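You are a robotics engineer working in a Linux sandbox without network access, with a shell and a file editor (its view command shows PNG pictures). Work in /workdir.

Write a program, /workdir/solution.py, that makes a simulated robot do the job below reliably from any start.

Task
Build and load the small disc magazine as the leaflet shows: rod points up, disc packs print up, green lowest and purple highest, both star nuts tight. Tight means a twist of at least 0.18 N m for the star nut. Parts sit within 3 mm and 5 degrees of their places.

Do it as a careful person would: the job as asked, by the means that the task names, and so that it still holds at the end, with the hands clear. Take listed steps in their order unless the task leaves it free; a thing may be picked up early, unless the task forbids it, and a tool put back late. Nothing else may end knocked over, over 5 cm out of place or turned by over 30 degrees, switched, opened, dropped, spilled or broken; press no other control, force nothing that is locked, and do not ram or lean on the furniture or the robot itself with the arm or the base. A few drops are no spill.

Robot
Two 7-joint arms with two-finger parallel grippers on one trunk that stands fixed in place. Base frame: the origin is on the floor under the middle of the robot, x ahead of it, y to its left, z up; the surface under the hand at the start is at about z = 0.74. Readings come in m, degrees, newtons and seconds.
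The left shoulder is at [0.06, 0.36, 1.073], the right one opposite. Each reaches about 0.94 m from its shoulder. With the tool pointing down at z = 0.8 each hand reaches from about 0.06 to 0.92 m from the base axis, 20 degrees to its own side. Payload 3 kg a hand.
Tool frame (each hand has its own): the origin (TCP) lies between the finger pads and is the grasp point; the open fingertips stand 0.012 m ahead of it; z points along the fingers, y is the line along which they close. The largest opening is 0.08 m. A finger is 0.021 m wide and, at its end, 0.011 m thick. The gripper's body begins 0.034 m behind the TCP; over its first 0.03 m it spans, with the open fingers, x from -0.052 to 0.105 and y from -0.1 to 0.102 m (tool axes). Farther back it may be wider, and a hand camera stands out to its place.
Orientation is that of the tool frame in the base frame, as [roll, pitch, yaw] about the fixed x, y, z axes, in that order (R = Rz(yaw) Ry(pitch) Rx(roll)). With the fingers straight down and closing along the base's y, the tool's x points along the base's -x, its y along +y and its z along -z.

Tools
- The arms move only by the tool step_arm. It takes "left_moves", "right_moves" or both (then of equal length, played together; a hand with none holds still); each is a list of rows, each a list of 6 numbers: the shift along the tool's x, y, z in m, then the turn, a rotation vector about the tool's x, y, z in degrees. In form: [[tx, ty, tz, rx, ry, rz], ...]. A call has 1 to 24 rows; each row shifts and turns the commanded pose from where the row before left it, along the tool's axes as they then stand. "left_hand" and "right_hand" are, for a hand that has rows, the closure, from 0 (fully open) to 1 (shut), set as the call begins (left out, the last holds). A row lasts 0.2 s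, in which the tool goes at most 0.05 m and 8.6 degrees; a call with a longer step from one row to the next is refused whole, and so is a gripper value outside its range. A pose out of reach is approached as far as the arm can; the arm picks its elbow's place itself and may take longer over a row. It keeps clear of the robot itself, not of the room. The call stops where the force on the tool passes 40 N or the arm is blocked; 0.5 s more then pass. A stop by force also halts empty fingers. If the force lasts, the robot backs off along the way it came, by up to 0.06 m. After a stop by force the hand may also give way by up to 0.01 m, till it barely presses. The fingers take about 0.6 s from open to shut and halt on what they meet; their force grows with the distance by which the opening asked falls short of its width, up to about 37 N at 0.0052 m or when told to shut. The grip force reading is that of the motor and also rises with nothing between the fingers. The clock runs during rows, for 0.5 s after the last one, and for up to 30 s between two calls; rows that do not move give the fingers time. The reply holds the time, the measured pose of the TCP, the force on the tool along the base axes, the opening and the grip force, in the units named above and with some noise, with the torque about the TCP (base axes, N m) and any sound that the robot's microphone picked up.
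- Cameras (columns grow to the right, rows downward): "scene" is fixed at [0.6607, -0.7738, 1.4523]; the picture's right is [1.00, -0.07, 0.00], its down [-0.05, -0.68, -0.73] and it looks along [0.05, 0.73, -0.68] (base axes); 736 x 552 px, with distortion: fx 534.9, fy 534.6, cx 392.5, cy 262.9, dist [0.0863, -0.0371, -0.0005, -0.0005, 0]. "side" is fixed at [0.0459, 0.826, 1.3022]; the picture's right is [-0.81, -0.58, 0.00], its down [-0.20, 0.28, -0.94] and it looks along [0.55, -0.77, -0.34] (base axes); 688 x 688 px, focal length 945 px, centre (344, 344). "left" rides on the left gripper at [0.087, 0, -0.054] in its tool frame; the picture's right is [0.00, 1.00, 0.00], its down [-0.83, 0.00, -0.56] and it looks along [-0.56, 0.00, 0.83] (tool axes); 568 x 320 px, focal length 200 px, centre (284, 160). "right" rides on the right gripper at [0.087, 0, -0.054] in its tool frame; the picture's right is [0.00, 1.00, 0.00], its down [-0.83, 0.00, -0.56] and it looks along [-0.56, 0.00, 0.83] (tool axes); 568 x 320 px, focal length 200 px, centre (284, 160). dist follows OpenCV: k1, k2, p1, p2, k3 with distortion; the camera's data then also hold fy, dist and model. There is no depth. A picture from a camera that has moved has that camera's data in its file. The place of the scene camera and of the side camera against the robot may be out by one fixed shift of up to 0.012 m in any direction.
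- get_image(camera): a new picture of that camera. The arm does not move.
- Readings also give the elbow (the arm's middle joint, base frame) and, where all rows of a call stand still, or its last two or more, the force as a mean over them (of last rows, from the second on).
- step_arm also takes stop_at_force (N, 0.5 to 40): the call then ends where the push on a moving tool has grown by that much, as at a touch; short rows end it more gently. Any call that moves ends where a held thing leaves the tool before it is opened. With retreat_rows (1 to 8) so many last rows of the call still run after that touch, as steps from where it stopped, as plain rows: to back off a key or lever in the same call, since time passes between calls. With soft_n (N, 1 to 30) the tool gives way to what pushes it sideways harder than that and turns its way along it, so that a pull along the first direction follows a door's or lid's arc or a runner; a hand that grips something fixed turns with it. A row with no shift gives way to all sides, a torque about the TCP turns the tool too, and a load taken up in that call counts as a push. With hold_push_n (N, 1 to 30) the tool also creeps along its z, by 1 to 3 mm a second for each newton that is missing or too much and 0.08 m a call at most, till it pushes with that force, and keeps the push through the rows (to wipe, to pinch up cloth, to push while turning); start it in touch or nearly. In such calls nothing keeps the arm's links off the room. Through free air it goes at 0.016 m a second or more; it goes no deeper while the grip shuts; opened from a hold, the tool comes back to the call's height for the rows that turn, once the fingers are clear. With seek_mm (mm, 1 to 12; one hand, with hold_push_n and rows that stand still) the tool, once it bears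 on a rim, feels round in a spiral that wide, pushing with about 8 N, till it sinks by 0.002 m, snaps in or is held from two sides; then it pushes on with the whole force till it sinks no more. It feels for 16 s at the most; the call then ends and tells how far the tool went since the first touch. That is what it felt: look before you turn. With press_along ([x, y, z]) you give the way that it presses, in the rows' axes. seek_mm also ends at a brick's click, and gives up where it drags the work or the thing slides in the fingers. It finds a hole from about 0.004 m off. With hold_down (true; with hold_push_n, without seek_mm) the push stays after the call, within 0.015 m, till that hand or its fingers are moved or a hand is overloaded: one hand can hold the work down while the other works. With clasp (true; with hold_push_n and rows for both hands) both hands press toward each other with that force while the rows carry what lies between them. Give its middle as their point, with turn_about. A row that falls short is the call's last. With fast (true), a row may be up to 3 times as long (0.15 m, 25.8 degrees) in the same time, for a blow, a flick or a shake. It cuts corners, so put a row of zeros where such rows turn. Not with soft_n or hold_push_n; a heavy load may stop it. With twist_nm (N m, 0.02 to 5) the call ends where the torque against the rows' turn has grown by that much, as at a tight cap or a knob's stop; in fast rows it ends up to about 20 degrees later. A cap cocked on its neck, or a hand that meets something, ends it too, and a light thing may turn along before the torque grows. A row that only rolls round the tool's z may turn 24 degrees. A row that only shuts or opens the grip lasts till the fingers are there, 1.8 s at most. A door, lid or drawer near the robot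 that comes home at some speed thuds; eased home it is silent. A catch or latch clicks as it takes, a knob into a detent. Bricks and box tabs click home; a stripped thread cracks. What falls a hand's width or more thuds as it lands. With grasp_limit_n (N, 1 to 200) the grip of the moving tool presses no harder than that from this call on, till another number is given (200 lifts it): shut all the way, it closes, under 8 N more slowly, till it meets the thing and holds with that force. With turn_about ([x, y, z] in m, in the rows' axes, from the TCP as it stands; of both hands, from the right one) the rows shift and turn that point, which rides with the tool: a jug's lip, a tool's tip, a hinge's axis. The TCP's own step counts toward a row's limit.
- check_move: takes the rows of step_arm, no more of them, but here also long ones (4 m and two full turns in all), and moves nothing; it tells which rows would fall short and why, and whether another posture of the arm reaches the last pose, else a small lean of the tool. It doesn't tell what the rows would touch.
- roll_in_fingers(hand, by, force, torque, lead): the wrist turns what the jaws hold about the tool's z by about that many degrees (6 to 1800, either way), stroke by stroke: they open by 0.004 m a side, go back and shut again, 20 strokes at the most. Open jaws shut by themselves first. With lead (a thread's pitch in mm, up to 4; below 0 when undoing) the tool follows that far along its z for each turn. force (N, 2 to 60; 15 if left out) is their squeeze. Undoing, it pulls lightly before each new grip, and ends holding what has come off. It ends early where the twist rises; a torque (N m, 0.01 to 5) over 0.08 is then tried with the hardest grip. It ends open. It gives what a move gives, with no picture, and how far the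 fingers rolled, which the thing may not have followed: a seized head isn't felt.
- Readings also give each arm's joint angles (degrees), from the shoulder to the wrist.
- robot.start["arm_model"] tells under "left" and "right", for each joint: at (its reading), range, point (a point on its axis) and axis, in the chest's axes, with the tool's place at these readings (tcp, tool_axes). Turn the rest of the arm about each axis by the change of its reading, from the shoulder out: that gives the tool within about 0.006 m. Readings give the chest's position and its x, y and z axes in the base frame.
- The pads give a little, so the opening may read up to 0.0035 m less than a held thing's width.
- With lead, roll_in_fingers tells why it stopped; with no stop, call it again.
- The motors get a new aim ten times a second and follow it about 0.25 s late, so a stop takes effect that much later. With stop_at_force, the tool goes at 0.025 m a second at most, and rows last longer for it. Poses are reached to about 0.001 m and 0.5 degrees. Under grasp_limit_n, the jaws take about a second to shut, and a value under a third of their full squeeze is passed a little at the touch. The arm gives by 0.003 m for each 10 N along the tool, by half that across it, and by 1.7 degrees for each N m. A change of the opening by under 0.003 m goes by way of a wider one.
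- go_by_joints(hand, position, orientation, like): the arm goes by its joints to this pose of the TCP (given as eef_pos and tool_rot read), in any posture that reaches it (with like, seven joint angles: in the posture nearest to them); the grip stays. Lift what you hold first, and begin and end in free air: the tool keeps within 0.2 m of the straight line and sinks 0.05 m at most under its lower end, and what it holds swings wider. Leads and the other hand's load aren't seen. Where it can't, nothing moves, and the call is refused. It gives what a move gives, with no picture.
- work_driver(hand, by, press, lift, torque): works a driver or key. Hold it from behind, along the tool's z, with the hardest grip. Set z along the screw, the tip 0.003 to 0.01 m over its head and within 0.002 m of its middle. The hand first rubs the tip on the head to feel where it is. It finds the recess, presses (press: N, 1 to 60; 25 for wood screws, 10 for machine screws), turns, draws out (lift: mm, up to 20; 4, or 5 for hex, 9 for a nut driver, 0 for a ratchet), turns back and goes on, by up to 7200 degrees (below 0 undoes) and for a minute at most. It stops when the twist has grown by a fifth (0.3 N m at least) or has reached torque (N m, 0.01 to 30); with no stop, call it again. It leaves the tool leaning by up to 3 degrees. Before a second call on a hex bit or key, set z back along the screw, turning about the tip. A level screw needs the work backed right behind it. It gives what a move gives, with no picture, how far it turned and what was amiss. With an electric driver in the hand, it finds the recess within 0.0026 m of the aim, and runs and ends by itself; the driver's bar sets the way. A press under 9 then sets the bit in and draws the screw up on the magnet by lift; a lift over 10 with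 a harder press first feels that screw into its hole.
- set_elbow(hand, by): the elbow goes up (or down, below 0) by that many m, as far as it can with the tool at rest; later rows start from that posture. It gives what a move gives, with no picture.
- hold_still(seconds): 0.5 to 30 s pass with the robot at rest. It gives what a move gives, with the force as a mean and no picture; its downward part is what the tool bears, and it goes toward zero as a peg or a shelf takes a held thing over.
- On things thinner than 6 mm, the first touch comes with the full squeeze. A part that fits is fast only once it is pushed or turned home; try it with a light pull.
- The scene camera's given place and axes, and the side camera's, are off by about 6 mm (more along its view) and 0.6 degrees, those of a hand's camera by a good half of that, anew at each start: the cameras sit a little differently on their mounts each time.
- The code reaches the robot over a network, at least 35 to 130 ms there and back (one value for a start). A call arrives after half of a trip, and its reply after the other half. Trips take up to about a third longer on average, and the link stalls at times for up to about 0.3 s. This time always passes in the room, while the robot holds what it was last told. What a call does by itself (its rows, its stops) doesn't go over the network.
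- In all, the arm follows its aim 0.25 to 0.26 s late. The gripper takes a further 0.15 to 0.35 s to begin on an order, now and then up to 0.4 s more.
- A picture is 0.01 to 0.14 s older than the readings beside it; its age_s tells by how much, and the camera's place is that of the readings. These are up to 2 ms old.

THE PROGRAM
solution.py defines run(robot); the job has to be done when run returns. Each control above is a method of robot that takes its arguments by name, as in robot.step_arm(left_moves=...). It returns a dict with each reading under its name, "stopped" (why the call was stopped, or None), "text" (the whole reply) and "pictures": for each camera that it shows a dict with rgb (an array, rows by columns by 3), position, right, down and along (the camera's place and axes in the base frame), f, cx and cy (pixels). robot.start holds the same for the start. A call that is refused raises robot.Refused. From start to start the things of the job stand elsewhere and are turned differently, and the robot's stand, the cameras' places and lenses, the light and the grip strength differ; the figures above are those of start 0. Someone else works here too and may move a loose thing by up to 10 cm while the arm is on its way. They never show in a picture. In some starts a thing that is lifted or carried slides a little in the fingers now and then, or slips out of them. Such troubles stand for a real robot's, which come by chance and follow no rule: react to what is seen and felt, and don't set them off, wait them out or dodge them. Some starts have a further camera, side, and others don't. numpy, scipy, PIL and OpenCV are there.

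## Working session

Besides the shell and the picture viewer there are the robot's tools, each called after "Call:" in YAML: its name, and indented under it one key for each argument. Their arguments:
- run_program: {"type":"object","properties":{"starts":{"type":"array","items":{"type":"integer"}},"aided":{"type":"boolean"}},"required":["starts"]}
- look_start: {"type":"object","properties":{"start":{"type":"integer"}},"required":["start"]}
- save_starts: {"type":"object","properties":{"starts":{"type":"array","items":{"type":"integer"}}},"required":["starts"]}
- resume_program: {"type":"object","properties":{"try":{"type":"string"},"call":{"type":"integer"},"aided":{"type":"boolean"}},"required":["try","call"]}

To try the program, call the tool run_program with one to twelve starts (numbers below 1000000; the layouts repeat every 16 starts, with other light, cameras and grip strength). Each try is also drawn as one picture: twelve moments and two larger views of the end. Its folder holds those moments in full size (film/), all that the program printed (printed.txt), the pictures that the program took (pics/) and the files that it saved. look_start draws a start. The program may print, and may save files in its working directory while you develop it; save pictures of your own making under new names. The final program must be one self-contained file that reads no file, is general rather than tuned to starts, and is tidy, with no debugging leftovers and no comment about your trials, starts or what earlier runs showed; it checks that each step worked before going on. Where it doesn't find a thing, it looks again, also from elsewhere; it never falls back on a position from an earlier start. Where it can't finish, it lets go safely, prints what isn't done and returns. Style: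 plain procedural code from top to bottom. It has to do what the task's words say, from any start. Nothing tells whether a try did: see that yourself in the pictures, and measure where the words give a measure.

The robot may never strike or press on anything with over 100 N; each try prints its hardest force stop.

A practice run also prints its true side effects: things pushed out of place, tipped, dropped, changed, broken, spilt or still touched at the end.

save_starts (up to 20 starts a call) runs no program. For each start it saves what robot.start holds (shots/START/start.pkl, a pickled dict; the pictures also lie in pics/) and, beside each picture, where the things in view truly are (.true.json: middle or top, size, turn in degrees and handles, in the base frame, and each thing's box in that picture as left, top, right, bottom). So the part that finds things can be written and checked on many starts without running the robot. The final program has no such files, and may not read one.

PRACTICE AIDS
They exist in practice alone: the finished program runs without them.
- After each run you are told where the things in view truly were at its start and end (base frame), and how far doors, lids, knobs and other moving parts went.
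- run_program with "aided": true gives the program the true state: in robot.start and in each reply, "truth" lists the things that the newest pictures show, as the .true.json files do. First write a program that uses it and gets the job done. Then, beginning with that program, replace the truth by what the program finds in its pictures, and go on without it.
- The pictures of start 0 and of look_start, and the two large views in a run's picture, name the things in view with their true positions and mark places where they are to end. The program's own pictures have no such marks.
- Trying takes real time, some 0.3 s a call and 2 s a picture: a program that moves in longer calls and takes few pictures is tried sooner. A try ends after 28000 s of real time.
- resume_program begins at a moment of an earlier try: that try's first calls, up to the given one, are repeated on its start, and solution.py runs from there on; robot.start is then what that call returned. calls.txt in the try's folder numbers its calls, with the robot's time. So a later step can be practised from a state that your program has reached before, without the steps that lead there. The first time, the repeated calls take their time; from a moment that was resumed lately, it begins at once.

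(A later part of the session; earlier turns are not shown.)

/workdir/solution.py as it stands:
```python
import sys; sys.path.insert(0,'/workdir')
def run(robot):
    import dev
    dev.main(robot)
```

Call:
run_program:
  starts: [13,15,4,11,1,8]
  aided: true

```text
start 13: the program ran to its end; ended at 1840 s after 763 calls; force stops 0; side effects: none; picture: runs/039_start13/film.png
truly, at the start (base frame, m): lift cylinder middle [0.776, -0.183, 0.764], turned -20.0 degrees; lift plate middle [0.565, 0.045, 0.747], turned 103.0 degrees; guide rod middle [0.865, 0.274, 0.801], turned -121.0 degrees; guide rod middle [0.841, 0.235, 0.801], turned -121.0 degrees; guide rod middle [0.817, 0.195, 0.801], turned -121.0 degrees; guide rod middle [0.793, 0.156, 0.801], turned -121.0 degrees; fine disc pack middle [0.913, -0.154, 0.747], turned -57.0 degrees; medium disc pack middle [0.667, 0.098, 0.747], turned 18.0 degrees; coarse disc pack middle [0.686, -0.434, 0.747], turned -174.0 degrees; ring plate middle [0.644, -0.151, 0.745], turned -84.0 degrees; star nut middle [0.874, 0.038, 0.749], turned 24.0 degrees; star nut middle [0.815, -0.315, 0.749], turned -172.0 degrees; vane block middle [0.635, 0.94, 0.75], turned -90.0 degrees
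truly, at the end (base frame, m): lift cylinder middle [0.775, -0.182, 0.764], turned -20.0 degrees; lift plate middle [0.565, 0.045, 0.747], turned 103.0 degrees; guide rod middle [0.865, 0.274, 0.801], turned -121.0 degrees; guide rod middle [0.841, 0.235, 0.801], turned -121.0 degrees; guide rod middle [0.817, 0.195, 0.801], turned -121.0 degrees; guide rod middle [0.793, 0.156, 0.801], turned -121.0 degrees; fine disc pack middle [0.913, -0.154, 0.747], turned -57.0 degrees; medium disc pack middle [0.667, 0.098, 0.747], turned 18.0 degrees; coarse disc pack middle [0.686, -0.434, 0.747], turned -174.0 degrees; ring plate middle [0.644, -0.151, 0.745], turned -84.0 degrees; star nut middle [0.874, 0.038, 0.749], turned 24.0 degrees; star nut middle [0.815, -0.315, 0.749], turned -172.0 degrees; leaflet middle [1.093, -0.05, 0.873], turned -87.0 degrees; rod block middle [0.829, 0.215, 0.754], turned -121.0 degrees
push green 0.878 [ 0.913 -0.154  0.74 ]
push green 0.878 [ 0.913 -0.154  0.739]
push green 0.877 [ 0.913 -0.153  0.739]
push green 0.877 [ 0.913 -0.154  0.739]
push green 0.878 [ 0.913 -0.154  0.739]
push green 0.877 [ 0.913 -0.154  0.739]
push green 0.877 [ 0.913 -0.154  0.739]
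push green 0.877 [ 0.913 -0.154  0.739]
push green 0.877 [ 0.913 -0.154  0.739]
push green 0.877 [ 0.913 -0.154  0.739]
push green 0.877 [ 0.913 -0.154  0.739]
push green 0.877 [ 0.913 -0.154  0.739]
push green 0.877 [ 0.913 -0.154  0.739]
push green 0.877 [ 0.913 -0.153  0.739]
push green 0.877 [ 0.913 -0.154  0.739]
push green 0.877 [ 0.913 -0.154  0.739]
push green 0.877 [ 0.913 -0.154  0.739]
push green 0.877 [ 0.913 -0.153  0.739]
push green 0.877 [ 0.913 -0.154  0.739]
push green 0.877 [ 0.913 -0.154  0.739]
LOST green Too many tries went wrong.

start 15: the program ran to its end; ended at 1793 s after 717 calls; force stops 0; side effects: loader medium is still touched; picture: runs/039_start15/film.png
truly, at the start (base frame, m): lift cylinder middle [0.942, 0.304, 0.764], turned 125.0 degrees; lift plate middle [0.589, 0.289, 0.747], turned -140.0 degrees; guide rod middle [0.805, 0.376, 0.801], turned -92.0 degrees; guide rod middle [0.803, 0.33, 0.801], turned -92.0 degrees; guide rod middle [0.801, 0.284, 0.801], turned -92.0 degrees; guide rod middle [0.8, 0.238, 0.801], turned -92.0 degrees; fine disc pack middle [0.586, -0.24, 0.747], turned 61.0 degrees; medium disc pack middle [0.932, -0.226, 0.747], turned 172.0 degrees; coarse disc pack middle [0.745, -0.353, 0.747], turned 94.0 degrees; ring plate middle [0.772, -0.159, 0.745], turned -67.0 degrees; star nut middle [0.809, 0.025, 0.749], turned -65.0 degrees; star nut middle [0.606, -0.006, 0.749], turned 163.0 degrees; rod block middle [0.802, 0.307, 0.754], turned -92.0 degrees
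truly, at the end (base frame, m): lift cylinder middle [0.942, 0.304, 0.764], turned 125.0 degrees; lift plate middle [0.589, 0.289, 0.747], turned -140.0 degrees; guide rod middle [0.805, 0.376, 0.801], turned -92.0 degrees; guide rod middle [0.803, 0.33, 0.801], turned -92.0 degrees; guide rod middle [0.801, 0.284, 0.801], turned -92.0 degrees; guide rod middle [0.8, 0.238, 0.801], turned -92.0 degrees; fine disc pack middle [0.586, -0.24, 0.747], turned 61.0 degrees; medium disc pack middle [0.933, -0.226, 0.748], turned 173.0 degrees; coarse disc pack middle [0.745, -0.353, 0.747], turned 94.0 degrees; ring plate middle [0.772, -0.159, 0.745], turned -67.0 degrees; star nut middle [0.809, 0.025, 0.749], turned -65.0 degrees; star nut middle [0.606, -0.006, 0.749], turned 163.0 degrees; rod block middle [0.802, 0.307, 0.754], turned -92.0 degrees
push red 0.884 [ 0.933 -0.226  0.74 ]
push red 0.883 [ 0.933 -0.225  0.739]
push red 0.883 [ 0.933 -0.225  0.739]
push red 0.883 [ 0.933 -0.225  0.739]
push red 0.883 [ 0.933 -0.225  0.739]
push red 0.883 [ 0.933 -0.225  0.739]
push red 0.883 [ 0.933 -0.225  0.739]
push red 0.883 [ 0.933 -0.225  0.739]
push red 0.884 [ 0.933 -0.225  0.739]
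push red 0.884 [ 0.933 -0.225  0.739]
push red 0.884 [ 0.933 -0.225  0.739]
push red 0.884 [ 0.933 -0.225  0.739]
push red 0.884 [ 0.933 -0.225  0.739]
push red 0.884 [ 0.933 -0.225  0.739]
push red 0.884 [ 0.933 -0.225  0.739]
push red 0.884 [ 0.933 -0.225  0.739]
push red 0.884 [ 0.933 -0.225  0.739]
push red 0.884 [ 0.934 -0.225  0.739]
push red 0.884 [ 0.934 -0.225  0.739]
push red 0.884 [ 0.934 -0.225  0.739]
LOST red Too many tries went wrong.

start 4: the program ran to its end; ended at 1066 s after 512 calls; force stops 0; side effects: none; picture: runs/039_start4/film.png
truly, at the start (base frame, m): lift cylinder middle [0.599, -0.017, 0.764], turned 139.0 degrees; lift plate middle [0.805, 0.005, 0.747], turned 128.0 degrees; guide rod middle [0.702, 0.355, 0.801], turned -82.0 degrees; guide rod middle [0.709, 0.309, 0.801], turned -82.0 degrees; guide rod middle [0.716, 0.264, 0.801], turned -82.0 degrees; guide rod middle [0.722, 0.218, 0.801], turned -82.0 degrees; fine disc pack middle [0.648, -0.104, 0.747], turned 100.0 degrees; medium disc pack middle [0.654, 0.125, 0.747], turned 71.0 degrees; coarse disc pack middle [0.627, -0.232, 0.747], turned -11.0 degrees; ring plate middle [0.806, -0.177, 0.745], turned 101.0 degrees; star nut middle [0.9, 0.094, 0.749], turned 54.0 degrees; star nut middle [0.797, 0.079, 0.749], turned -143.0 degrees; rod block middle [0.712, 0.286, 0.754], turned -82.0 degrees
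truly, at the end (base frame, m): lift cylinder middle [0.599, -0.017, 0.764], turned 139.0 degrees; lift plate middle [0.805, 0.005, 0.747], turned 128.0 degrees; guide rod middle [0.701, 0.359, 0.801], turned -82.0 degrees; guide rod middle [0.707, 0.313, 0.801], turned -82.0 degrees; guide rod middle [0.713, 0.267, 0.801], turned -82.0 degrees; guide rod middle [0.72, 0.221, 0.801], turned -78.0 degrees; fine disc pack middle [0.648, -0.104, 0.747], turned 100.0 degrees; medium disc pack middle [0.654, 0.125, 0.747], turned 71.0 degrees; coarse disc pack middle [0.627, -0.232, 0.747], turned -11.0 degrees; ring plate middle [0.806, -0.177, 0.745], turned 101.0 degrees; star nut middle [0.927, 0.086, 0.749], turned 47.0 degrees; star nut middle [0.797, 0.079, 0.749], turned -143.0 degrees; rod block middle [0.71, 0.29, 0.754], turned -82.0 degrees; leaflet middle [1.077, 0.03, 0.873], turned -98.0 degrees; worn disc middle [0.72, -0.75, 0.754], turned -50.0 degrees
4 ]
The left hand met something on its way down.
push nut 1 0.88 [0.899 0.094 0.74 ]
push nut 1 0.88 [0.899 0.094 0.74 ]
push nut 1 0.88 [0.899 0.094 0.74 ]
push nut 1 0.88 [0.899 0.094 0.74 ]
push nut 1 0.891 [0.909 0.091 0.74 ]
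push nut 1 0.903 [0.921 0.087 0.74 ]
push nut 1 0.904 [0.922 0.087 0.74 ]
back nut 1 0.904 [0.922 0.087 0.74 ] upright True
remedy nut 1 ['pull']
The nut 1 is not seen where it should be.
back nut 1 0.904 [0.922 0.087 0.74 ] upright True
remedy nut 1 ['pull']
back nut 1 0.904 [0.921 0.084 0.747] upright False
remedy nut 1 ['pull']
back nut 1 0.904 [0.921 0.084 0.747] upright False
remedy nut 1 ['pull']
The nut 1 is not seen where it should be.
back nut 1 0.904 [0.92  0.084 0.746] upright False
remedy nut 1 ['pull']
back nut 1 0.908 [0.926 0.086 0.74 ] upright True
LOST nut 1 no remedy
push nut 2 0.788 [0.797 0.079 0.74 ]
The left hand met something on its way down.
push nut 2 0.788 [0.797 0.079 0.74 ]
The left hand met something on its way down.
push nut 2 0.788 [0.796 0.079 0.74 ]
The left hand met something on its way down.
push nut 2 0.788 [0.796 0.08  0.74 ]
The left hand met something on its way down.
push nut 2 0.788 [0.797 0.079 0.74 ]
The left hand met something on its way down.
push nut 2 0.788 [0.796 0.079 0.74 ]
The left hand met something on its way down.
push nut 2 0.788 [0.796 0.079 0.74 ]
The left hand met something on its way down.
push nut 2 0.788 [0.797 0.08  0.74 ]
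The left hand met something on its way down.
push nut 2 0.788 [0.796 0.079 0.74 ]
The left hand met something on its way down.
push nut 2 0.788 [0.796 0.079 0.74 ]
The left hand met something on its way down.
push nut 2 0.788 [0.796 0.079 0.74 ]
The left hand met something on its way down.
push nut 2 0.788 [0.796 0.079 0.74 ]
The left hand met something on its way down.
push nut 2 0.788 [0.796 0.079 0.74 ]
The left hand met something on its way down.
push nut 2 0.788 [0.796 0.079 0.74 ]
The left hand met something on its way down.
push nut 2 0.788 [0.796 0.079 0.74 ]
The left hand met something on its way down.
push nut 2 0.788 [0.796 0.079 0.74 ]
The left hand met something on its way down.
push nut 2 0.788 [0.796 0.079 0.74 ]
The left hand met something on its way down.
push nut 2 0.788 [0.796 0.079 0.74 ]
The left hand met something on its way down.
push nut 2 0.788 [0.796 0.079 0.74 ]
The left hand met something on its way down.
push nut 2 0.788 [0.797 0.079 0.74 ]
The left hand met something on its way down.
LOST nut 2 Too many tries went wrong.

start 11: the program ran to its end; ended at 1536 s after 602 calls; force stops 0; side effects: none; picture: runs/039_start11/film.png
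truly, at the start (base frame, m): lift cylinder middle [0.638, 0.148, 0.764], turned 107.0 degrees; lift plate middle [0.599, 0.285, 0.747], turned -155.0 degrees; guide rod middle [0.827, 0.272, 0.801], turned -120.0 degrees; guide rod middle [0.804, 0.232, 0.801], turned -120.0 degrees; guide rod middle [0.781, 0.192, 0.801], turned -120.0 degrees; guide rod middle [0.758, 0.152, 0.801], turned -120.0 degrees; fine disc pack middle [0.862, -0.334, 0.747], turned -34.0 degrees; medium disc pack middle [0.753, -0.118, 0.747], turned 8.0 degrees; coarse disc pack middle [0.598, -0.009, 0.747], turned -39.0 degrees; ring plate middle [0.886, -0.111, 0.745], turned 61.0 degrees; star nut middle [0.807, 0.06, 0.749], turned -164.0 degrees; star nut middle [0.88, 0.062, 0.749], turned -149.0 degrees; rod block middle [0.793, 0.212, 0.754], turned -120.0 degrees
truly, at the end (base frame, m): lift cylinder middle [0.638, 0.148, 0.764], turned 107.0 degrees; lift plate middle [0.599, 0.285, 0.747], turned -155.0 degrees; guide rod middle [0.827, 0.272, 0.801], turned -120.0 degrees; guide rod middle [0.804, 0.232, 0.801], turned -120.0 degrees; guide rod middle [0.781, 0.192, 0.801], turned -120.0 degrees; guide rod middle [0.758, 0.152, 0.801], turned -120.0 degrees; fine disc pack middle [0.862, -0.334, 0.747], turned -34.0 degrees; medium disc pack middle [0.753, -0.118, 0.747], turned 8.0 degrees; coarse disc pack middle [0.598, -0.009, 0.747], turned -39.0 degrees; ring plate middle [0.836, -0.166, 0.745], turned 74.0 degrees; star nut middle [0.807, 0.06, 0.749], turned -164.0 degrees; star nut middle [0.88, 0.062, 0.749], turned -149.0 degrees; leaflet middle [1.086, 0.055, 0.873], turned -93.0 degrees; rod block middle [0.793, 0.212, 0.754], turned -120.0 degrees
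push ring 0.862 [ 0.885 -0.111  0.74 ]
push ring 0.865 [ 0.888 -0.109  0.74 ]
push ring 0.866 [ 0.889 -0.109  0.74 ]
push ring 0.87 [ 0.892 -0.107  0.74 ]
push ring 0.87 [ 0.893 -0.107  0.74 ]
push ring 0.873 [ 0.895 -0.105  0.74 ]
push ring 0.878 [ 0.9   -0.103  0.74 ]
push ring 0.882 [ 0.903 -0.101  0.74 ]
push ring 0.892 [ 0.913 -0.097  0.74 ]
push ring 0.894 [ 0.914 -0.096  0.74 ]
push ring 0.894 [ 0.914 -0.096  0.74 ]
push ring 0.894 [ 0.915 -0.096  0.74 ]
push ring 0.895 [ 0.915 -0.096  0.74 ]
push ring 0.896 [ 0.916 -0.096  0.74 ]
push ring 0.928 [ 0.945 -0.079  0.74 ]
push ring 0.93 [ 0.946 -0.078  0.74 ]
push ring 0.933 [ 0.949 -0.076  0.74 ]
back ring 0.933 [ 0.949 -0.076  0.74 ] upright True
remedy ring ['pull']
back ring 0.915 [ 0.934 -0.089  0.74 ] upright True
remedy ring ['pull']
back ring 0.799 [ 0.836 -0.166  0.74 ] upright True

start 1: the program ran to its end; ended at 349 s after 200 calls; force stops 0; side effects: loader rod3 is still touched; picture: runs/039_start1/film.png
truly, at the start (base frame, m): lift cylinder middle [0.836, 0.159, 0.764], turned 126.0 degrees; lift plate middle [0.899, 0.305, 0.747], turned -134.0 degrees; guide rod middle [0.784, 0.485, 0.801], turned -88.0 degrees; guide rod middle [0.786, 0.439, 0.801], turned -88.0 degrees; guide rod middle [0.788, 0.393, 0.801], turned -88.0 degrees; guide rod middle [0.79, 0.347, 0.801], turned -88.0 degrees; fine disc pack middle [0.68, -0.105, 0.747], turned -168.0 degrees; medium disc pack middle [0.615, 0.209, 0.747], turned 50.0 degrees; coarse disc pack middle [0.665, 0.026, 0.747], turned -57.0 degrees; ring plate middle [0.819, -0.057, 0.745], turned 86.0 degrees; star nut middle [0.893, 0.152, 0.749], turned 23.0 degrees; star nut middle [0.661, 0.121, 0.749],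 turned 128.0 degrees
truly, at the end (base frame, m): lift cylinder middle [0.836, 0.159, 0.764], turned 126.0 degrees; lift plate middle [0.899, 0.305, 0.747], turned -134.0 degrees; guide rod middle [0.784, 0.485, 0.801], turned -88.0 degrees; guide rod middle [0.786, 0.439, 0.801], turned -88.0 degrees; guide rod middle [0.788, 0.393, 0.801], turned -88.0 degrees; guide rod middle [0.791, 0.348, 0.801], turned -97.0 degrees; fine disc pack middle [0.68, -0.105, 0.747], turned -168.0 degrees; medium disc pack middle [0.615, 0.209, 0.747], turned 50.0 degrees; coarse disc pack middle [0.665, 0.026, 0.747], turned -57.0 degrees; ring plate middle [0.819, -0.057, 0.745], turned 86.0 degrees; star nut middle [0.893, 0.152, 0.749], turned 23.0 degrees; star nut middle [0.661, 0.121, 0.749], turned 128.0 degrees; rod block middle [0.787, 0.416, 0.754], turned -88.0 degrees; leaflet middle [1.076, 0.144, 0.873], turned -82.0 degrees; worn disc middle [0.72, -0.65, 0.754], turned -50.0 degrees; new disc middle [0.75, -0.84, 0.848], turned -90.0 degrees
push plate 0.84 [0.898 0.306 0.74 ]
The left hand met something on its way down.
push plate 0.84 [0.898 0.306 0.74 ]
The left hand met something on its way down.
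push plate 0.84 [0.898 0.306 0.74 ]
The left hand met something on its way down.
push plate 0.84 [0.898 0.306 0.74 ]
The left hand met something on its way down.
push plate 0.84 [0.898 0.306 0.74 ]
The left hand met something on its way down.
push plate 0.84 [0.898 0.306 0.74 ]
The left hand met something on its way down.
push plate 0.84 [0.898 0.306 0.74 ]
The left hand met something on its way down.
push plate 0.84 [0.898 0.306 0.74 ]
The left hand met something on its way down.
push plate 0.84 [0.898 0.306 0.74 ]
The left hand met something on its way down.
push plate 0.84 [0.898 0.306 0.74 ]
The left hand met something on its way down.
push plate 0.84 [0.898 0.306 0.74 ]
The left hand met something on its way down.
push plate 0.84 [0.898 0.306 0.74 ]
The left hand met something on its way down.
push plate 0.84 [0.898 0.306 0.74 ]
The left hand met something on its way down.
push plate 0.84 [0.898 0.306 0.74 ]
The left hand met something on its way down.
push plate 0.84 [0.898 0.306 0.74 ]
The left hand met something on its way down.
push plate 0.84 [0.898 0.306 0.74 ]
The left hand met something on its way down.
push plate 0.84 [0.898 0.306 0.74 ]
The left hand met something on its way down.
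push plate 0.84 [0.898 0.306 0.74 ]
The left hand met something on its way down.
push plate 0.84 [0.898 0.306 0.74 ]
The left hand met something on its way down.
push plate 0.84 [0.898 0.306 0.74 ]
The left hand met something on its way down.
LOST plate Too many tries went wrong.

start 8: the program ran to its end; ended at 967 s after 385 calls; force stops 0; side effects: none; picture: runs/039_start8/film.png
truly, at the start (base frame, m): lift cylinder middle [0.641, 0.148, 0.764], turned -149.0 degrees; lift plate middle [0.594, 0.229, 0.747], turned 129.0 degrees; guide rod middle [0.809, 0.264, 0.801], turned -59.0 degrees; guide rod middle [0.832, 0.225, 0.801], turned -59.0 degrees; guide rod middle [0.856, 0.185, 0.801], turned -59.0 degrees; guide rod middle [0.879, 0.146, 0.801], turned -59.0 degrees; fine disc pack middle [0.655, -0.04, 0.747], turned 138.0 degrees; medium disc pack middle [0.697, -0.312, 0.747], turned -30.0 degrees; coarse disc pack middle [0.887, -0.413, 0.747], turned 2.0 degrees; ring plate middle [0.83, -0.155, 0.745], turned 30.0 degrees; star nut middle [0.685, -0.136, 0.749], turned 36.0 degrees; star nut middle [0.852, 0.063, 0.749], turned -138.0 degrees
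truly, at the end (base frame, m): lift cylinder middle [0.641, 0.148, 0.764], turned -149.0 degrees; lift plate middle [0.594, 0.229, 0.747], turned 129.0 degrees; guide rod middle [0.809, 0.264, 0.801], turned -59.0 degrees; guide rod middle [0.832, 0.225, 0.801], turned -59.0 degrees; guide rod middle [0.856, 0.185, 0.801], turned -59.0 degrees; guide rod middle [0.879, 0.146, 0.801], turned -59.0 degrees; fine disc pack middle [0.655, -0.04, 0.747], turned 138.0 degrees; medium disc pack middle [0.697, -0.312, 0.747], turned -30.0 degrees; coarse disc pack middle [0.617, -0.374, 0.747], turned -117.0 degrees; ring plate middle [0.83, -0.155, 0.745], turned 30.0 degrees; star nut middle [0.685, -0.136, 0.749], turned 36.0 degrees; star nut middle [0.852, 0.063, 0.749], turned -138.0 degrees
push purple 0.83 [ 0.889 -0.413  0.74 ]
push purple 0.83 [ 0.888 -0.413  0.739]
push purple 0.829 [ 0.887 -0.413  0.739]
push purple 0.828 [ 0.886 -0.413  0.739]
push purple 0.827 [ 0.885 -0.413  0.739]
push purple 0.902 [ 0.961 -0.418  0.739]
push purple 0.919 [ 0.977 -0.42   0.739]
back purple 0.919 [ 0.977 -0.42   0.739] upright True
remedy purple ['pull']
back purple 0.917 [ 0.976 -0.42   0.739] upright True
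remedy purple ['pull']
back purple 0.916 [ 0.974 -0.42   0.739] upright True
remedy purple ['pull']
back purple 0.908 [ 0.966 -0.418  0.739] upright True
remedy purple ['pull']
back purple 0.871 [ 0.93  -0.415  0.739] upright True
remedy purple []
back purple 0.557 [ 0.617 -0.374  0.739] upright True
```

```bash
cd /workdir && cp safe_v5.py solution.py; for s in 8 11; do echo == $s; grep -v "FOUND\|DBG meas\|DBG fit" runs/039_start$s/dbg.txt | cut -c1-200 | tail -70; done
```

```text
== 8
[115] DBG dragged [-0.9, -0.7, -0.1] [ 0.0793 -0.0038 -0.0006] None
[130] DBG supports purple [0.1  1.   1.05 1.   1.05 0.63 1.05 1.   1.04]
[130] DBG search purple [ 0.967 -0.418  0.747] 1.05 [ 0.8862 -0.4131  0.7469] [ 0. -0.  1.]
[142] DBG supports purple [0.1  1.   1.04 1.   1.05 1.   1.05 1.   1.05 0.61 1.05]
[142] DBG search purple [ 0.886 -0.413  0.747] 1.05 [ 0.8864 -0.4131  0.7469] [-0. -0.  1.]
[142] push purple 0.828 [ 0.886 -0.413  0.739]
[142] DBG drag purple right [  0.866  -0.412   0.77   -6.    -48.    170.   ] [ 0.08  -0.005  0.   ] 0 True
[148] DBG pressing [0.2, 0.0, 2.2] [-0.0009 -0.0007  0.0009]
[150] DBG dragged [0.0, -0.1, 0.0] [ 0.078  -0.0043 -0.0013] None
[165] DBG supports purple [0.11 1.   1.05 0.57 1.05 1.   1.05 1.   1.05]
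[165] DBG search purple [ 0.966 -0.419  0.747] 1.05 [ 0.8853 -0.413   0.7469] [-0. -0.  1.]
[177] DBG supports purple [0.1  1.   1.05 1.   1.05 1.   1.04 0.78 1.05 0.77 1.05]
[177] DBG search purple [ 0.885 -0.413  0.747] 1.05 [ 0.8853 -0.413   0.7469] [-0.  0.  1.]
[177] push purple 0.827 [ 0.885 -0.413  0.739]
[177] DBG drag purple right [  0.866  -0.412   0.77  -12.    -42.    160.   ] [ 0.08  -0.005  0.   ] 0 True
[183] DBG pressing [0.3, -0.8, 1.9] [ 0.0004 -0.0004  0.0008]
[185] DBG dragged [-3.0, -1.1, 5.3] [ 0.0799 -0.0045  0.0006] None
[200] DBG supports purple [0.11 1.   1.05 0.91 1.05 1.   1.05]
[200] DBG search purple [ 0.965 -0.418  0.747] 1.05 [ 0.9605 -0.4179  0.7469] [ 0. -0.  1.]
[200] push purple 0.902 [ 0.961 -0.418  0.739]
[200] DBG drag purple right [  0.913  -0.453   0.767 -24.    -36.    140.   ] [ 0.018 -0.001  0.   ] 0.08 True
[207] DBG pressing [-0.8, -0.2, 2.1] [ 0.0003 -0.0009  0.001 ]
[208] DBG dragged [-1.7, -1.0, 2.9] [ 0.0178 -0.0026  0.0009] None
[223] DBG supports purple [0.12 1.   1.05 1.   1.05 0.83 1.05 1.   1.05]
[223] DBG search purple [ 0.978 -0.419  0.747] 1.05 [ 0.9767 -0.4201  0.7469] [0. 0. 1.]
[223] push purple 0.919 [ 0.977 -0.42   0.739]
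[223] back purple 0.919 [ 0.977 -0.42   0.739] upright True
[223] remedy purple ['pull']
[223] DBG drag purple right [  0.928  -0.454   0.769 -30.    -36.    140.   ] [-0.127  0.026  0.   ] 0.08 True
[229] DBG pressing [-0.4, -0.1, 2.9] [0.0007 0.0003 0.0012]
[231] DBG dragged [-0.3, -1.0, 0.3] [-0.1273  0.0268 -0.0007] None
[246] DBG supports purple [0.1  1.   1.05 1.   1.05 1.   1.05 1.   1.05]
[246] DBG search purple [ 0.849 -0.394  0.747] 1.05 [ 0.9754 -0.42    0.7469] [ 0. -0.  1.]
[258] DBG supports purple [0.1  1.   1.05 1.   1.05 1.   1.05 0.52 1.05 0.94 1.05]
[258] DBG search purple [ 0.975 -0.42   0.747] 1.05 [ 0.9755 -0.4199  0.7469] [ 0. -0.  1.]
[258] back purple 0.917 [ 0.976 -0.42   0.739] upright True
[258] remedy purple ['pull']
[258] DBG drag purple right [  0.94   -0.462   0.772 -18.    -42.    160.   ] [-0.125  0.034  0.   ] 0.08 True
[264] DBG pressing [-0.1, 0.1, 1.8] [0.0014 0.0003 0.0004]
[266] DBG dragged [0.1, 0.1, -1.0] [-0.1259  0.0343 -0.0026] None
[281] DBG supports purple [0.1  1.   1.05 1.   1.05 1.   1.05 0.47 1.05]
[281] DBG search purple [ 0.85  -0.386  0.747] 1.05 [ 0.9736 -0.4196  0.7469] [-0. -0.  1.]
[293] DBG supports purple [0.11 1.   1.05 1.   1.05 1.   1.05 1.   1.05 1.   1.05]
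[293] DBG search purple [ 0.974 -0.42   0.747] 1.05 [ 0.9736 -0.4196  0.7469] [0. 0. 1.]
[293] back purple 0.916 [ 0.974 -0.42   0.739] upright True
[293] remedy purple ['pull']
[293] DBG drag purple right [  0.949  -0.376   0.779  12.    -48.    180.   ] [-0.128  0.02   0.   ] 0.08 True
[300] DBG pressing [-0.9, 0.2, 2.7] [-0.0001 -0.0003  0.0003]
[302] DBG dragged [0.9, 0.1, -0.5] [-0.1301  0.0198 -0.0006] None
[318] DBG supports purple [0.1  1.   1.05 1.   1.05]
[318] DBG search purple [ 0.845 -0.399  0.747] 1.05 [ 0.9659 -0.4185  0.7469] [-0. -0.  1.]
[330] DBG supports purple [0.11 1.   1.05 1.   1.05 0.54 1.05 0.75 1.05 1.   1.05]
[330] DBG search purple [ 0.966 -0.419  0.747] 1.05 [ 0.9659 -0.4184  0.7469] [-0. -0.  1.]
[330] back purple 0.908 [ 0.966 -0.418  0.739] upright True
[330] remedy purple ['pull']
[330] DBG drag purple right [  0.944  -0.457   0.78  -30.    -42.    160.   ] [-0.129  0.015  0.   ] 0.08 True
[337] DBG pressing [-0.8, -0.1, 0.9] [0.0012 0.0003 0.0009]
[339] DBG dragged [1.1, 0.3, 0.0] [-0.126   0.0168  0.0001] None
[354] DBG supports purple [0.1  1.   1.05]
[354] DBG search purple [ 0.837 -0.404  0.747] 1.05 [ 0.9297 -0.4152  0.7469] [-0. -0.  1.]
[366] DBG supports purple [0.1  1.   1.05 1.   1.05 0.79 1.05 1.   1.05 1.   1.05]
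[366] DBG search purple [ 0.93  -0.415  0.747] 1.05 [ 0.9296 -0.4152  0.7469] [0. 0. 1.]
[366] back purple 0.871 [ 0.93  -0.415  0.739] upright True
[366] remedy purple []
[366] DBG plan purple right 1.68 [  0.93   -0.415   0.761  -9.205 -38.926 166.695] [  0.615  -0.375   0.762 -30.642  25.712  50.   ] False t 920.2
[375] DBG grip purple right 0.0485 [-14.5   0.   16.7] [-0.4, -0.6, -0.5]
[378] DBG slide purple -1 3.58 3.58
[381] DBG slide purple -1 3.71 3.71
[385] back purple 0.557 [ 0.617 -0.374  0.739] upright True
[385] DBG real time 1140 cwd /workdir/runs/039_start8
== 11
[335] DBG search ring [ 0.954 -0.084  0.745] 1.05 [ 0.9141 -0.0964  0.7446] [-0. -0.  1.]
[347] DBG supports ring [0.13 1.   1.05 1.   1.05 1.   1.05 1.   1.05 1.   1.05]
[347] DBG search ring [ 0.914 -0.096  0.745] 1.05 [ 0.9141 -0.0963  0.7446] [-0. -0.  1.]
[347] push ring 0.894 [ 0.914 -0.096  0.74 ]
[347] DBG drag ring right [  0.876  -0.13    0.765  12.    -48.    190.   ] [0.039 0.012 0.   ] 0 True
[354] DBG pressing [0.3, 0.3, 1.7] [ 0.0007 -0.0011  0.0005]
[355] DBG dragged [0.4, 2.0, 2.9] [0.0399 0.012  0.0005] None
[370] DBG supports ring [0.12 1.   1.05 1.   1.05 0.58 1.05 1.   1.05]
[370] DBG search ring [ 0.954 -0.084  0.745] 1.05 [ 0.9145 -0.0962  0.7446] [0. 0. 1.]
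[382] DBG supports ring [0.12 1.   1.05 1.   1.05 1.   1.05 1.   1.05 0.68 0.77]
[382] DBG search ring [ 0.915 -0.096  0.745] 1.05 [ 0.9145 -0.0964  0.7446] [-0. -0.  1.]
[382] push ring 0.894 [ 0.914 -0.096  0.74 ]
[382] DBG drag ring right [  0.876  -0.13    0.765  12.    -48.    190.   ] [0.039 0.012 0.   ] 0 True
[388] DBG pressing [0.3, -0.8, 2.8] [ 0.0013 -0.0003  0.0004]
[389] DBG dragged [0.0, 0.1, 4.0] [0.0386 0.0121 0.0005] None
[404] DBG supports ring [0.13 1.   1.05 1.   1.05 1.   1.05 0.67 0.72]
[404] DBG search ring [ 0.954 -0.084  0.745] 1.05 [ 0.9149 -0.0963  0.7446] [ 0. -0.  1.]
[416] DBG supports ring [0.12 1.   1.05 1.   1.05 1.   1.05 0.64 1.05 1.   1.05]
[416] DBG search ring [ 0.915 -0.096  0.745] 1.05 [ 0.9147 -0.0963  0.7446] [-0. -0.  1.]
[416] push ring 0.894 [ 0.915 -0.096  0.74 ]
[416] DBG drag ring right [  0.877  -0.13    0.765  12.    -48.    190.   ] [0.039 0.012 0.   ] 0 True
[423] DBG pressing [0.9, 0.1, 2.9] [-0.0008 -0.0006  0.0004]
[424] DBG dragged [-0.5, 0.7, 2.9] [0.0383 0.012  0.0004] None
[439] DBG supports ring [0.12 1.   1.05 1.   1.05 0.51 1.05 0.63 1.05]
[439] DBG search ring [ 0.954 -0.084  0.745] 1.05 [ 0.9152 -0.0963  0.7446] [ 0. -0.  1.]
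[451] DBG supports ring [0.13 1.   1.05 1.   1.05 1.   1.05 0.63 1.05 1.   1.05]
[451] DBG search ring [ 0.915 -0.096  0.745] 1.05 [ 0.9152 -0.0964  0.7446] [-0. -0.  1.]
[451] push ring 0.895 [ 0.915 -0.096  0.74 ]
[451] DBG drag ring right [  0.877  -0.13    0.765  12.    -48.    190.   ] [0.038 0.012 0.   ] 0 True
[458] DBG pressing [-1.1, -0.1, 2.5] [0.0013 0.0007 0.0003]
[459] DBG dragged [0.4, -0.3, 2.0] [0.0137 0.0052 0.0004] stopped in row 7 (right hand): the force on the tool changed by as much as was asked; the commanded pose now lies on the row's line, as far al
[475] DBG supports ring [0.11 1.   1.05 1.   1.05 1.   1.05 1.   1.05]
[475] DBG search ring [ 0.954 -0.084  0.745] 1.05 [ 0.9162 -0.0962  0.7446] [-0. -0.  1.]
[475] push ring 0.896 [ 0.916 -0.096  0.74 ]
[475] DBG drag ring right [  0.878  -0.13    0.767  30.    -42.    200.   ] [0.037 0.012 0.   ] 0 True
[482] DBG pressing [-0.8, 0.0, 1.9] [-0.0005  0.0011 -0.0003]
[483] DBG dragged [-0.3, -0.4, 3.4] [ 0.0367  0.012  -0.0002] None
[498] DBG supports ring [0.12 0.95 1.   0.59 1.   0.94 1.   0.67 0.72]
[498] DBG search ring [ 0.954 -0.084  0.745] 1.0 [ 0.9447 -0.0792  0.7446] [ 0. -0.  1.]
[498] push ring 0.928 [ 0.945 -0.079  0.74 ]
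[498] DBG drag ring right [  0.901  -0.158   0.763 -12.    -42.    160.   ] [0.007 0.002 0.   ] 0.08 True
[504] DBG pressing [-0.4, -1.3, 3.0] [ 0.0004 -0.0003  0.0005]
[505] DBG dragged [1.0, -0.5, 1.0] [0.0057 0.002  0.0007] stopped in row 4 (right hand): the force on the tool changed by as much as was asked; the commanded pose now lies on the row's line, as far al
[520] DBG supports ring [0.12 0.94 0.99 0.94 0.99 0.94 0.99 0.42 0.99]
[520] DBG search ring [ 0.952 -0.077  0.745] 0.99 [ 0.9462 -0.0781  0.7446] [ 0. -0.  1.]
[520] push ring 0.93 [ 0.946 -0.078  0.74 ]
[520] DBG drag ring right [  0.917  -0.16    0.77   -6.    -42.    180.   ] [0.005 0.002 0.   ] 0.08 True
[527] DBG pressing [-1.1, -0.4, 1.9] [ 0.001  -0.0021  0.0001]
[528] DBG dragged [-1.0, -1.0, 2.7] [ 0.0056 -0.0012  0.0001] None
[543] DBG supports ring [0.12 0.96 1.01 0.96 1.01 0.96 1.01 0.96 1.01]
[543] DBG search ring [ 0.951 -0.076  0.745] 1.01 [ 0.9489 -0.0763  0.7446] [ 0. -0.  1.]
[543] push ring 0.933 [ 0.949 -0.076  0.74 ]
[543] back ring 0.933 [ 0.949 -0.076  0.74 ] upright True
[543] remedy ring ['pull']
[543] DBG drag ring right [  0.908  -0.156   0.763 -12.    -42.    160.   ] [-0.102 -0.081  0.   ] 0.08 True
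[549] DBG pressing [-0.3, 0.0, 1.7] [ 0.     -0.0007  0.0006]
[551] DBG dragged [-0.1, 0.1, 0.6] [-0.1031 -0.0816 -0.0006] None
[566] DBG supports ring [0.15 0.99 1.04 0.99 1.04 0.68 1.04 0.99 1.04]
[566] DBG search ring [ 0.847 -0.157  0.745] 1.04 [ 0.9337 -0.0888  0.7446] [-0. -0.  1.]
[578] DBG supports ring [0.12 1.   1.05 1.   1.05 0.63 1.05 0.58 1.05 1.   1.05]
[578] DBG search ring [ 0.934 -0.089  0.745] 1.05 [ 0.9336 -0.0888  0.7446] [-0. -0.  1.]
[578] back ring 0.915 [ 0.934 -0.089  0.74 ] upright True
[578] remedy ring ['pull']
[578] DBG drag ring right [  0.922  -0.169   0.774 -12.    -48.    180.   ] [-0.105 -0.077  0.   ] 0.08 True
[584] DBG pressing [-1.5, -1.0, 2.5] [ 0.0005  0.0005 -0.0004]
[586] DBG dragged [1.8, 1.0, 3.6] [-0.102  -0.0764 -0.0005] None
[602] DBG supports ring [0.13 1.   1.05 1.   1.05 1.   1.05 1.   1.05]
[602] DBG search ring [ 0.829 -0.166  0.745] 1.05 [ 0.8357 -0.1663  0.7446] [-0.  0.  1.]
[602] back ring 0.799 [ 0.836 -0.166  0.74 ] upright True
[602] DBG real time 1879 cwd /workdir/runs/039_start11
```

```bash
cd /workdir && for s in 13 15; do echo == $s; grep "drag\|press" runs/039_start$s/dbg.txt | cut -c1-200 | head -18; done;  echo == 4; grep -v "met some\|push nut 2" runs/039_start4/dbg.txt | cut -c1-220 | head -80
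```

```text
== 13
[36] DBG drag green right [  0.873  -0.193   0.767 -18.    -42.    150.   ] [0.043 0.01  0.   ] 0.08 True
[43] DBG pressing [1.1, -0.8, 1.7] [-0.0008  0.0007  0.0138]
[44] DBG dragged [-0.1, -0.5, 0.4] [0.0405 0.0113 0.0131] None
[71] DBG drag green right [  0.872  -0.193   0.766 -18.    -42.    150.   ] [0.043 0.01  0.   ] 0.08 True
[81] DBG pressing [1.6, -0.4, 2.1] [-0.0012  0.0014  0.0152]
[82] DBG dragged [-0.6, -0.2, 1.0] [0.0426 0.0115 0.0136] None
[109] DBG drag green right [  0.872  -0.193   0.766 -18.    -42.    150.   ] [0.043 0.011 0.   ] 0.08 True
[117] DBG pressing [0.5, -0.2, 2.2] [-0.0002 -0.0002  0.0138]
[118] DBG dragged [-0.3, -0.1, 0.2] [0.044  0.0121 0.0136] None
[145] DBG drag green right [  0.872  -0.193   0.766 -18.    -42.    150.   ] [0.043 0.01  0.   ] 0.08 True
[154] DBG pressing [0.6, 0.1, 0.2] [0.0004 0.0002 0.0144]
[155] DBG dragged [-0.3, -1.0, 0.2] [0.0438 0.0103 0.0128] None
[182] DBG drag green right [  0.872  -0.193   0.766 -18.    -42.    150.   ] [0.043 0.01  0.   ] 0.08 True
[191] DBG pressing [1.5, -0.6, 1.6] [-0.0007  0.0011  0.0142]
[192] DBG dragged [-0.6, -0.1, -0.8] [0.0437 0.0109 0.0137] None
[219] DBG drag green right [  0.872  -0.193   0.766 -18.    -42.    150.   ] [0.043 0.01  0.   ] 0.08 True
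[225] DBG pressing [0.3, -0.4, 2.1] [ 0.0001 -0.0007  0.0135]
[226] DBG dragged [0.1, 0.0, -0.1] [0.0424 0.0114 0.012 ] None
== 15
[36] DBG drag red right [  0.891  -0.264   0.77  -24.    -42.    150.   ] [0.041 0.006 0.   ] 0.08 True
[43] DBG pressing [0.7, 0.7, 2.5] [-0.      0.0015  0.0004]
[44] DBG dragged [0.0, 0.4, -0.4] [0.0404 0.0065 0.0007] None
[71] DBG drag red right [  0.89   -0.264   0.769 -24.    -42.    150.   ] [0.041 0.006 0.   ] 0.08 True
[78] DBG pressing [0.4, 0.0, 1.5] [0.0004 0.0015 0.0008]
[79] DBG dragged [0.8, -1.3, 4.0] [0.0423 0.008  0.0005] None
[106] DBG drag red right [  0.89   -0.264   0.769 -24.    -42.    150.   ] [0.041 0.006 0.   ] 0.08 True
[112] DBG pressing [0.3, -0.1, 2.8] [0.0009 0.0008 0.001 ]
[113] DBG dragged [-0.2, -0.8, 6.1] [0.043  0.0076 0.0006] None
[140] DBG drag red right [  0.89   -0.264   0.769 -24.    -42.    150.   ] [0.041 0.006 0.   ] 0.08 True
[147] DBG pressing [-0.2, 0.4, 3.1] [0.0011 0.0017 0.0012]
[148] DBG dragged [0.4, 0.0, 2.3] [0.0437 0.0067 0.0012] None
[175] DBG drag red right [  0.89   -0.264   0.769 -24.    -42.    150.   ] [0.041 0.006 0.   ] 0.08 True
[181] DBG pressing [-0.1, 0.0, 1.9] [0.0003 0.0017 0.001 ]
[182] DBG dragged [1.1, -0.5, 2.8] [0.0413 0.0085 0.0007] None
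[209] DBG drag red right [  0.89   -0.264   0.769 -24.    -42.    150.   ] [0.041 0.006 0.   ] 0.08 True
[216] DBG pressing [-0.2, -0.6, 2.7] [ 0.0024 -0.0001  0.0009]
[217] DBG dragged [0.6, -0.3, 3.9] [0.0432 0.0067 0.0006] None
== 4
[23] DBG base left [0.7294 0.0698 0.74  ] 0.01 0.84 [-1.   7.2 -2.  -0.2  8.9 -0.  -2.5]
[36] DBG base right [0.73   0.0691 0.74  ] -0.09 0.85 [ 0.7 -3.   2.4  4.3 -1.2 -0.1 -2.8]
[36] push nut 1 0.881 [0.9   0.094 0.74 ]
[36] DBG drag nut 1 left [  0.848   0.075   0.769 -30.    -18.    -70.   ] [ 0.025 -0.008  0.   ] 0.08 True
[39] DBG measure nut 1 [-0.9 -0.3] 0.94
[45] push nut 1 0.88 [0.899 0.094 0.74 ]
[45] DBG drag nut 1 left [  0.847   0.075   0.769 -30.    -18.    -70.   ] [ 0.025 -0.008  0.   ] 0.08 True
[47] DBG measure nut 1 [-0.   0.2] 0.79
[53] push nut 1 0.88 [0.899 0.094 0.74 ]
[53] DBG drag nut 1 left [  0.847   0.075   0.769 -30.    -18.    -70.   ] [ 0.026 -0.008  0.   ] 0.08 True
[55] DBG measure nut 1 [0.2 0.2] 0.96
[61] push nut 1 0.88 [0.899 0.094 0.74 ]
[61] DBG drag nut 1 left [   0.863    0.063    0.791  -42.     -24.    -210.   ] [ 0.023 -0.007  0.   ] 0.08 True
[63] DBG measure nut 1 [ 0.1 -0.1] 1.0
[70] DBG pressing [-0.6, 0.1, 0.0] [0.0074 0.0024 0.0383]
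[71] DBG dragged [0.2, 0.4, -1.0] [ 0.0305 -0.0052  0.0327] None
[86] DBG ends nut 1 [np.float64(0.41), np.float64(0.98)]
[86] DBG ends nut 1 [np.float64(1.04), np.float64(0.4)]
[86] DBG ends nut 1 [np.float64(0.47), np.float64(0.99)]
[86] DBG ends nut 1 [np.float64(1.04), np.float64(0.41)]
[86] DBG ends nut 1 [np.float64(0.99), np.float64(0.46)]
[86] DBG ends nut 1 [np.float64(1.03), np.float64(0.41)]
[86] DBG supports nut 1 [ 0.14 -0.01  0.18  0.22  0.98  1.09  0.99  1.09  0.99  1.08]
[86] DBG search nut 1 [0.923 0.086 0.752] 1.09 [0.8993 0.0937 0.7519] [0. 0. 1.]
[86] DBG FOUND nut 1 [0.8993 0.0937 0.7519] tilt 0.0 truth [{'centre': [0.9, 0.094, 0.749], 'yaw': 54.0, 'tilt': 0, 'foot_top_z': [0.74, 0.758]}]
[86] push nut 1 0.88 [0.899 0.094 0.74 ]
[86] DBG drag nut 1 left [   0.863    0.063    0.791  -42.     -24.    -210.   ] [ 0.023 -0.007  0.   ] 0.08 True
[88] DBG measure nut 1 [ 0.6 -0.1] 1.0
[97] DBG pressing [0.3, -0.5, -0.1] [ 0.0018 -0.0041  0.043 ]
[98] DBG dragged [0.3, 0.2, -0.4] [ 0.0257 -0.0108  0.0432] None
[113] DBG ends nut 1 [np.float64(0.49), np.float64(0.98)]
[113] DBG ends nut 1 [np.float64(1.04), np.float64(0.36)]
[113] DBG ends nut 1 [np.float64(0.99), np.float64(0.49)]
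[113] DBG ends nut 1 [np.float64(1.04), np.float64(0.41)]
[113] DBG ends nut 1 [np.float64(0.98), np.float64(0.42)]
[113] DBG ends nut 1 [np.float64(1.03), np.float64(0.4)]
[113] DBG ends nut 1 [np.float64(0.48), np.float64(0.98)]
[113] DBG ends nut 1 [np.float64(1.05), np.float64(0.39)]
[113] DBG supports nut 1 [0.15 0.03 0.18 0.22 0.98 1.09 0.99 1.09 0.98 1.08 0.98 1.1 ]
[113] DBG search nut 1 [0.923 0.086 0.752] 1.1 [0.8992 0.0938 0.7519] [0. 0. 1.]
[113] DBG FOUND nut 1 [0.8992 0.0938 0.7519] tilt 0.0 truth [{'centre': [0.9, 0.094, 0.749], 'yaw': 54.0, 'tilt': 0, 'foot_top_z': [0.74, 0.758]}]
[113] push nut 1 0.88 [0.899 0.094 0.74 ]
[113] DBG drag nut 1 left [   0.863    0.063    0.791  -42.     -24.    -210.   ] [ 0.023 -0.007  0.   ] 0.08 True
[115] DBG measure nut 1 [-0.2  0. ] 1.0
[120] DBG pressing [0.3, -0.1, 0.7] [0.006  0.0023 0.0299]
[121] DBG dragged [-0.5, 0.4, -0.8] [ 0.0268 -0.0046  0.0257] None
[136] DBG ends nut 1 [np.float64(0.42), np.float64(1.0)]
[136] DBG ends nut 1 [np.float64(1.05), np.float64(0.43)]
[136] DBG ends nut 1 [np.float64(0.51), np.float64(0.54)]
[136] DBG ends nut 1 [np.float64(0.45), np.float64(0.95)]
[136] DBG ends nut 1 [np.float64(0.46), np.float64(0.99)]
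[136] DBG ends nut 1 [np.float64(1.04), np.float64(0.42)]
[136] DBG supports nut 1 [0.12 0.01 0.16 0.22 1.   1.1  0.54 0.85 0.99 1.08]
[136] DBG search nut 1 [0.922 0.086 0.752] 1.1 [0.8993 0.094  0.7519] [ 0. -0.  1.]
[136] DBG FOUND nut 1 [0.8993 0.094  0.7519] tilt 0.0 truth [{'centre': [0.9, 0.094, 0.749], 'yaw': 54.0, 'tilt': 0, 'foot_top_z': [0.74, 0.758]}]
[136] push nut 1 0.88 [0.899 0.094 0.74 ]
[136] DBG drag nut 1 left [  0.863   0.063   0.791 -42.    -24.    -30.   ] [ 0.023 -0.007  0.   ] 0.08 True
[138] DBG measure nut 1 [-0.4 -0. ] 0.84
[143] DBG pressing [2.7, 0.4, 2.2] [0.0012 0.0022 0.0014]
[144] DBG dragged [1.2, 0.5, -0.4] [ 0.0231 -0.0038  0.0006] None
[158] DBG ends nut 1 [np.float64(0.52), np.float64(1.02)]
[158] DBG ends nut 1 [np.float64(1.05), np.float64(0.43)]
[158] DBG ends nut 1 [np.float64(1.01), np.float64(0.43)]
[158] DBG ends nut 1 [np.float64(1.07), np.float64(0.43)]
[158] DBG ends nut 1 [np.float64(0.5), np.float64(0.63)]
[158] DBG ends nut 1 [np.float64(0.59), np.float64(0.36)]
[158] DBG supports nut 1 [0.13 0.   0.18 0.23 1.02 1.1  1.01 1.12 0.63 0.64]
[158] DBG search nut 1 [0.922 0.086 0.752] 1.12 [0.9092 0.0909 0.7519] [ 0. -0.  1.]
[158] DBG FOUND nut 1 [0.9092 0.0909 0.7519] tilt 0.0 truth [{'centre': [0.91, 0.091, 0.749], 'yaw': 54.0, 'tilt': 0, 'foot_top_z': [0.74, 0.758]}]
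[158] push nut 1 0.891 [0.909 0.091 0.74 ]
[158] DBG drag nut 1 left [  0.873   0.06    0.791 -42.    -24.    -30.   ] [ 0.013 -0.004  0.   ] 0.08 True
[160] DBG measure nut 1 [-0.3  0.2] 0.76
[165] DBG pressing [-0.4, 0.4, 4.9] [-0.0002  0.0001  0.    ]
[166] DBG dragged [0.5, 0.3, 0.4] [ 0.0145 -0.0027  0.0003] None
[180] DBG ends nut 1 [np.float64(0.56), np.float64(1.02)]
[180] DBG ends nut 1 [np.float64(1.05), np.float64(0.41)]
[180] DBG ends nut 1 [np.float64(0.54), np.float64(1.02)]
[180] DBG ends nut 1 [np.float64(1.05), np.float64(0.42)]
[180] DBG supports nut 1 [ 0.13 -0.    0.16  0.22  1.02  1.1   1.02  1.1 ]
[180] DBG search nut 1 [0.922 0.087 0.752] 1.1 [0.9208 0.0873 0.7519] [0. 0. 1.]
```

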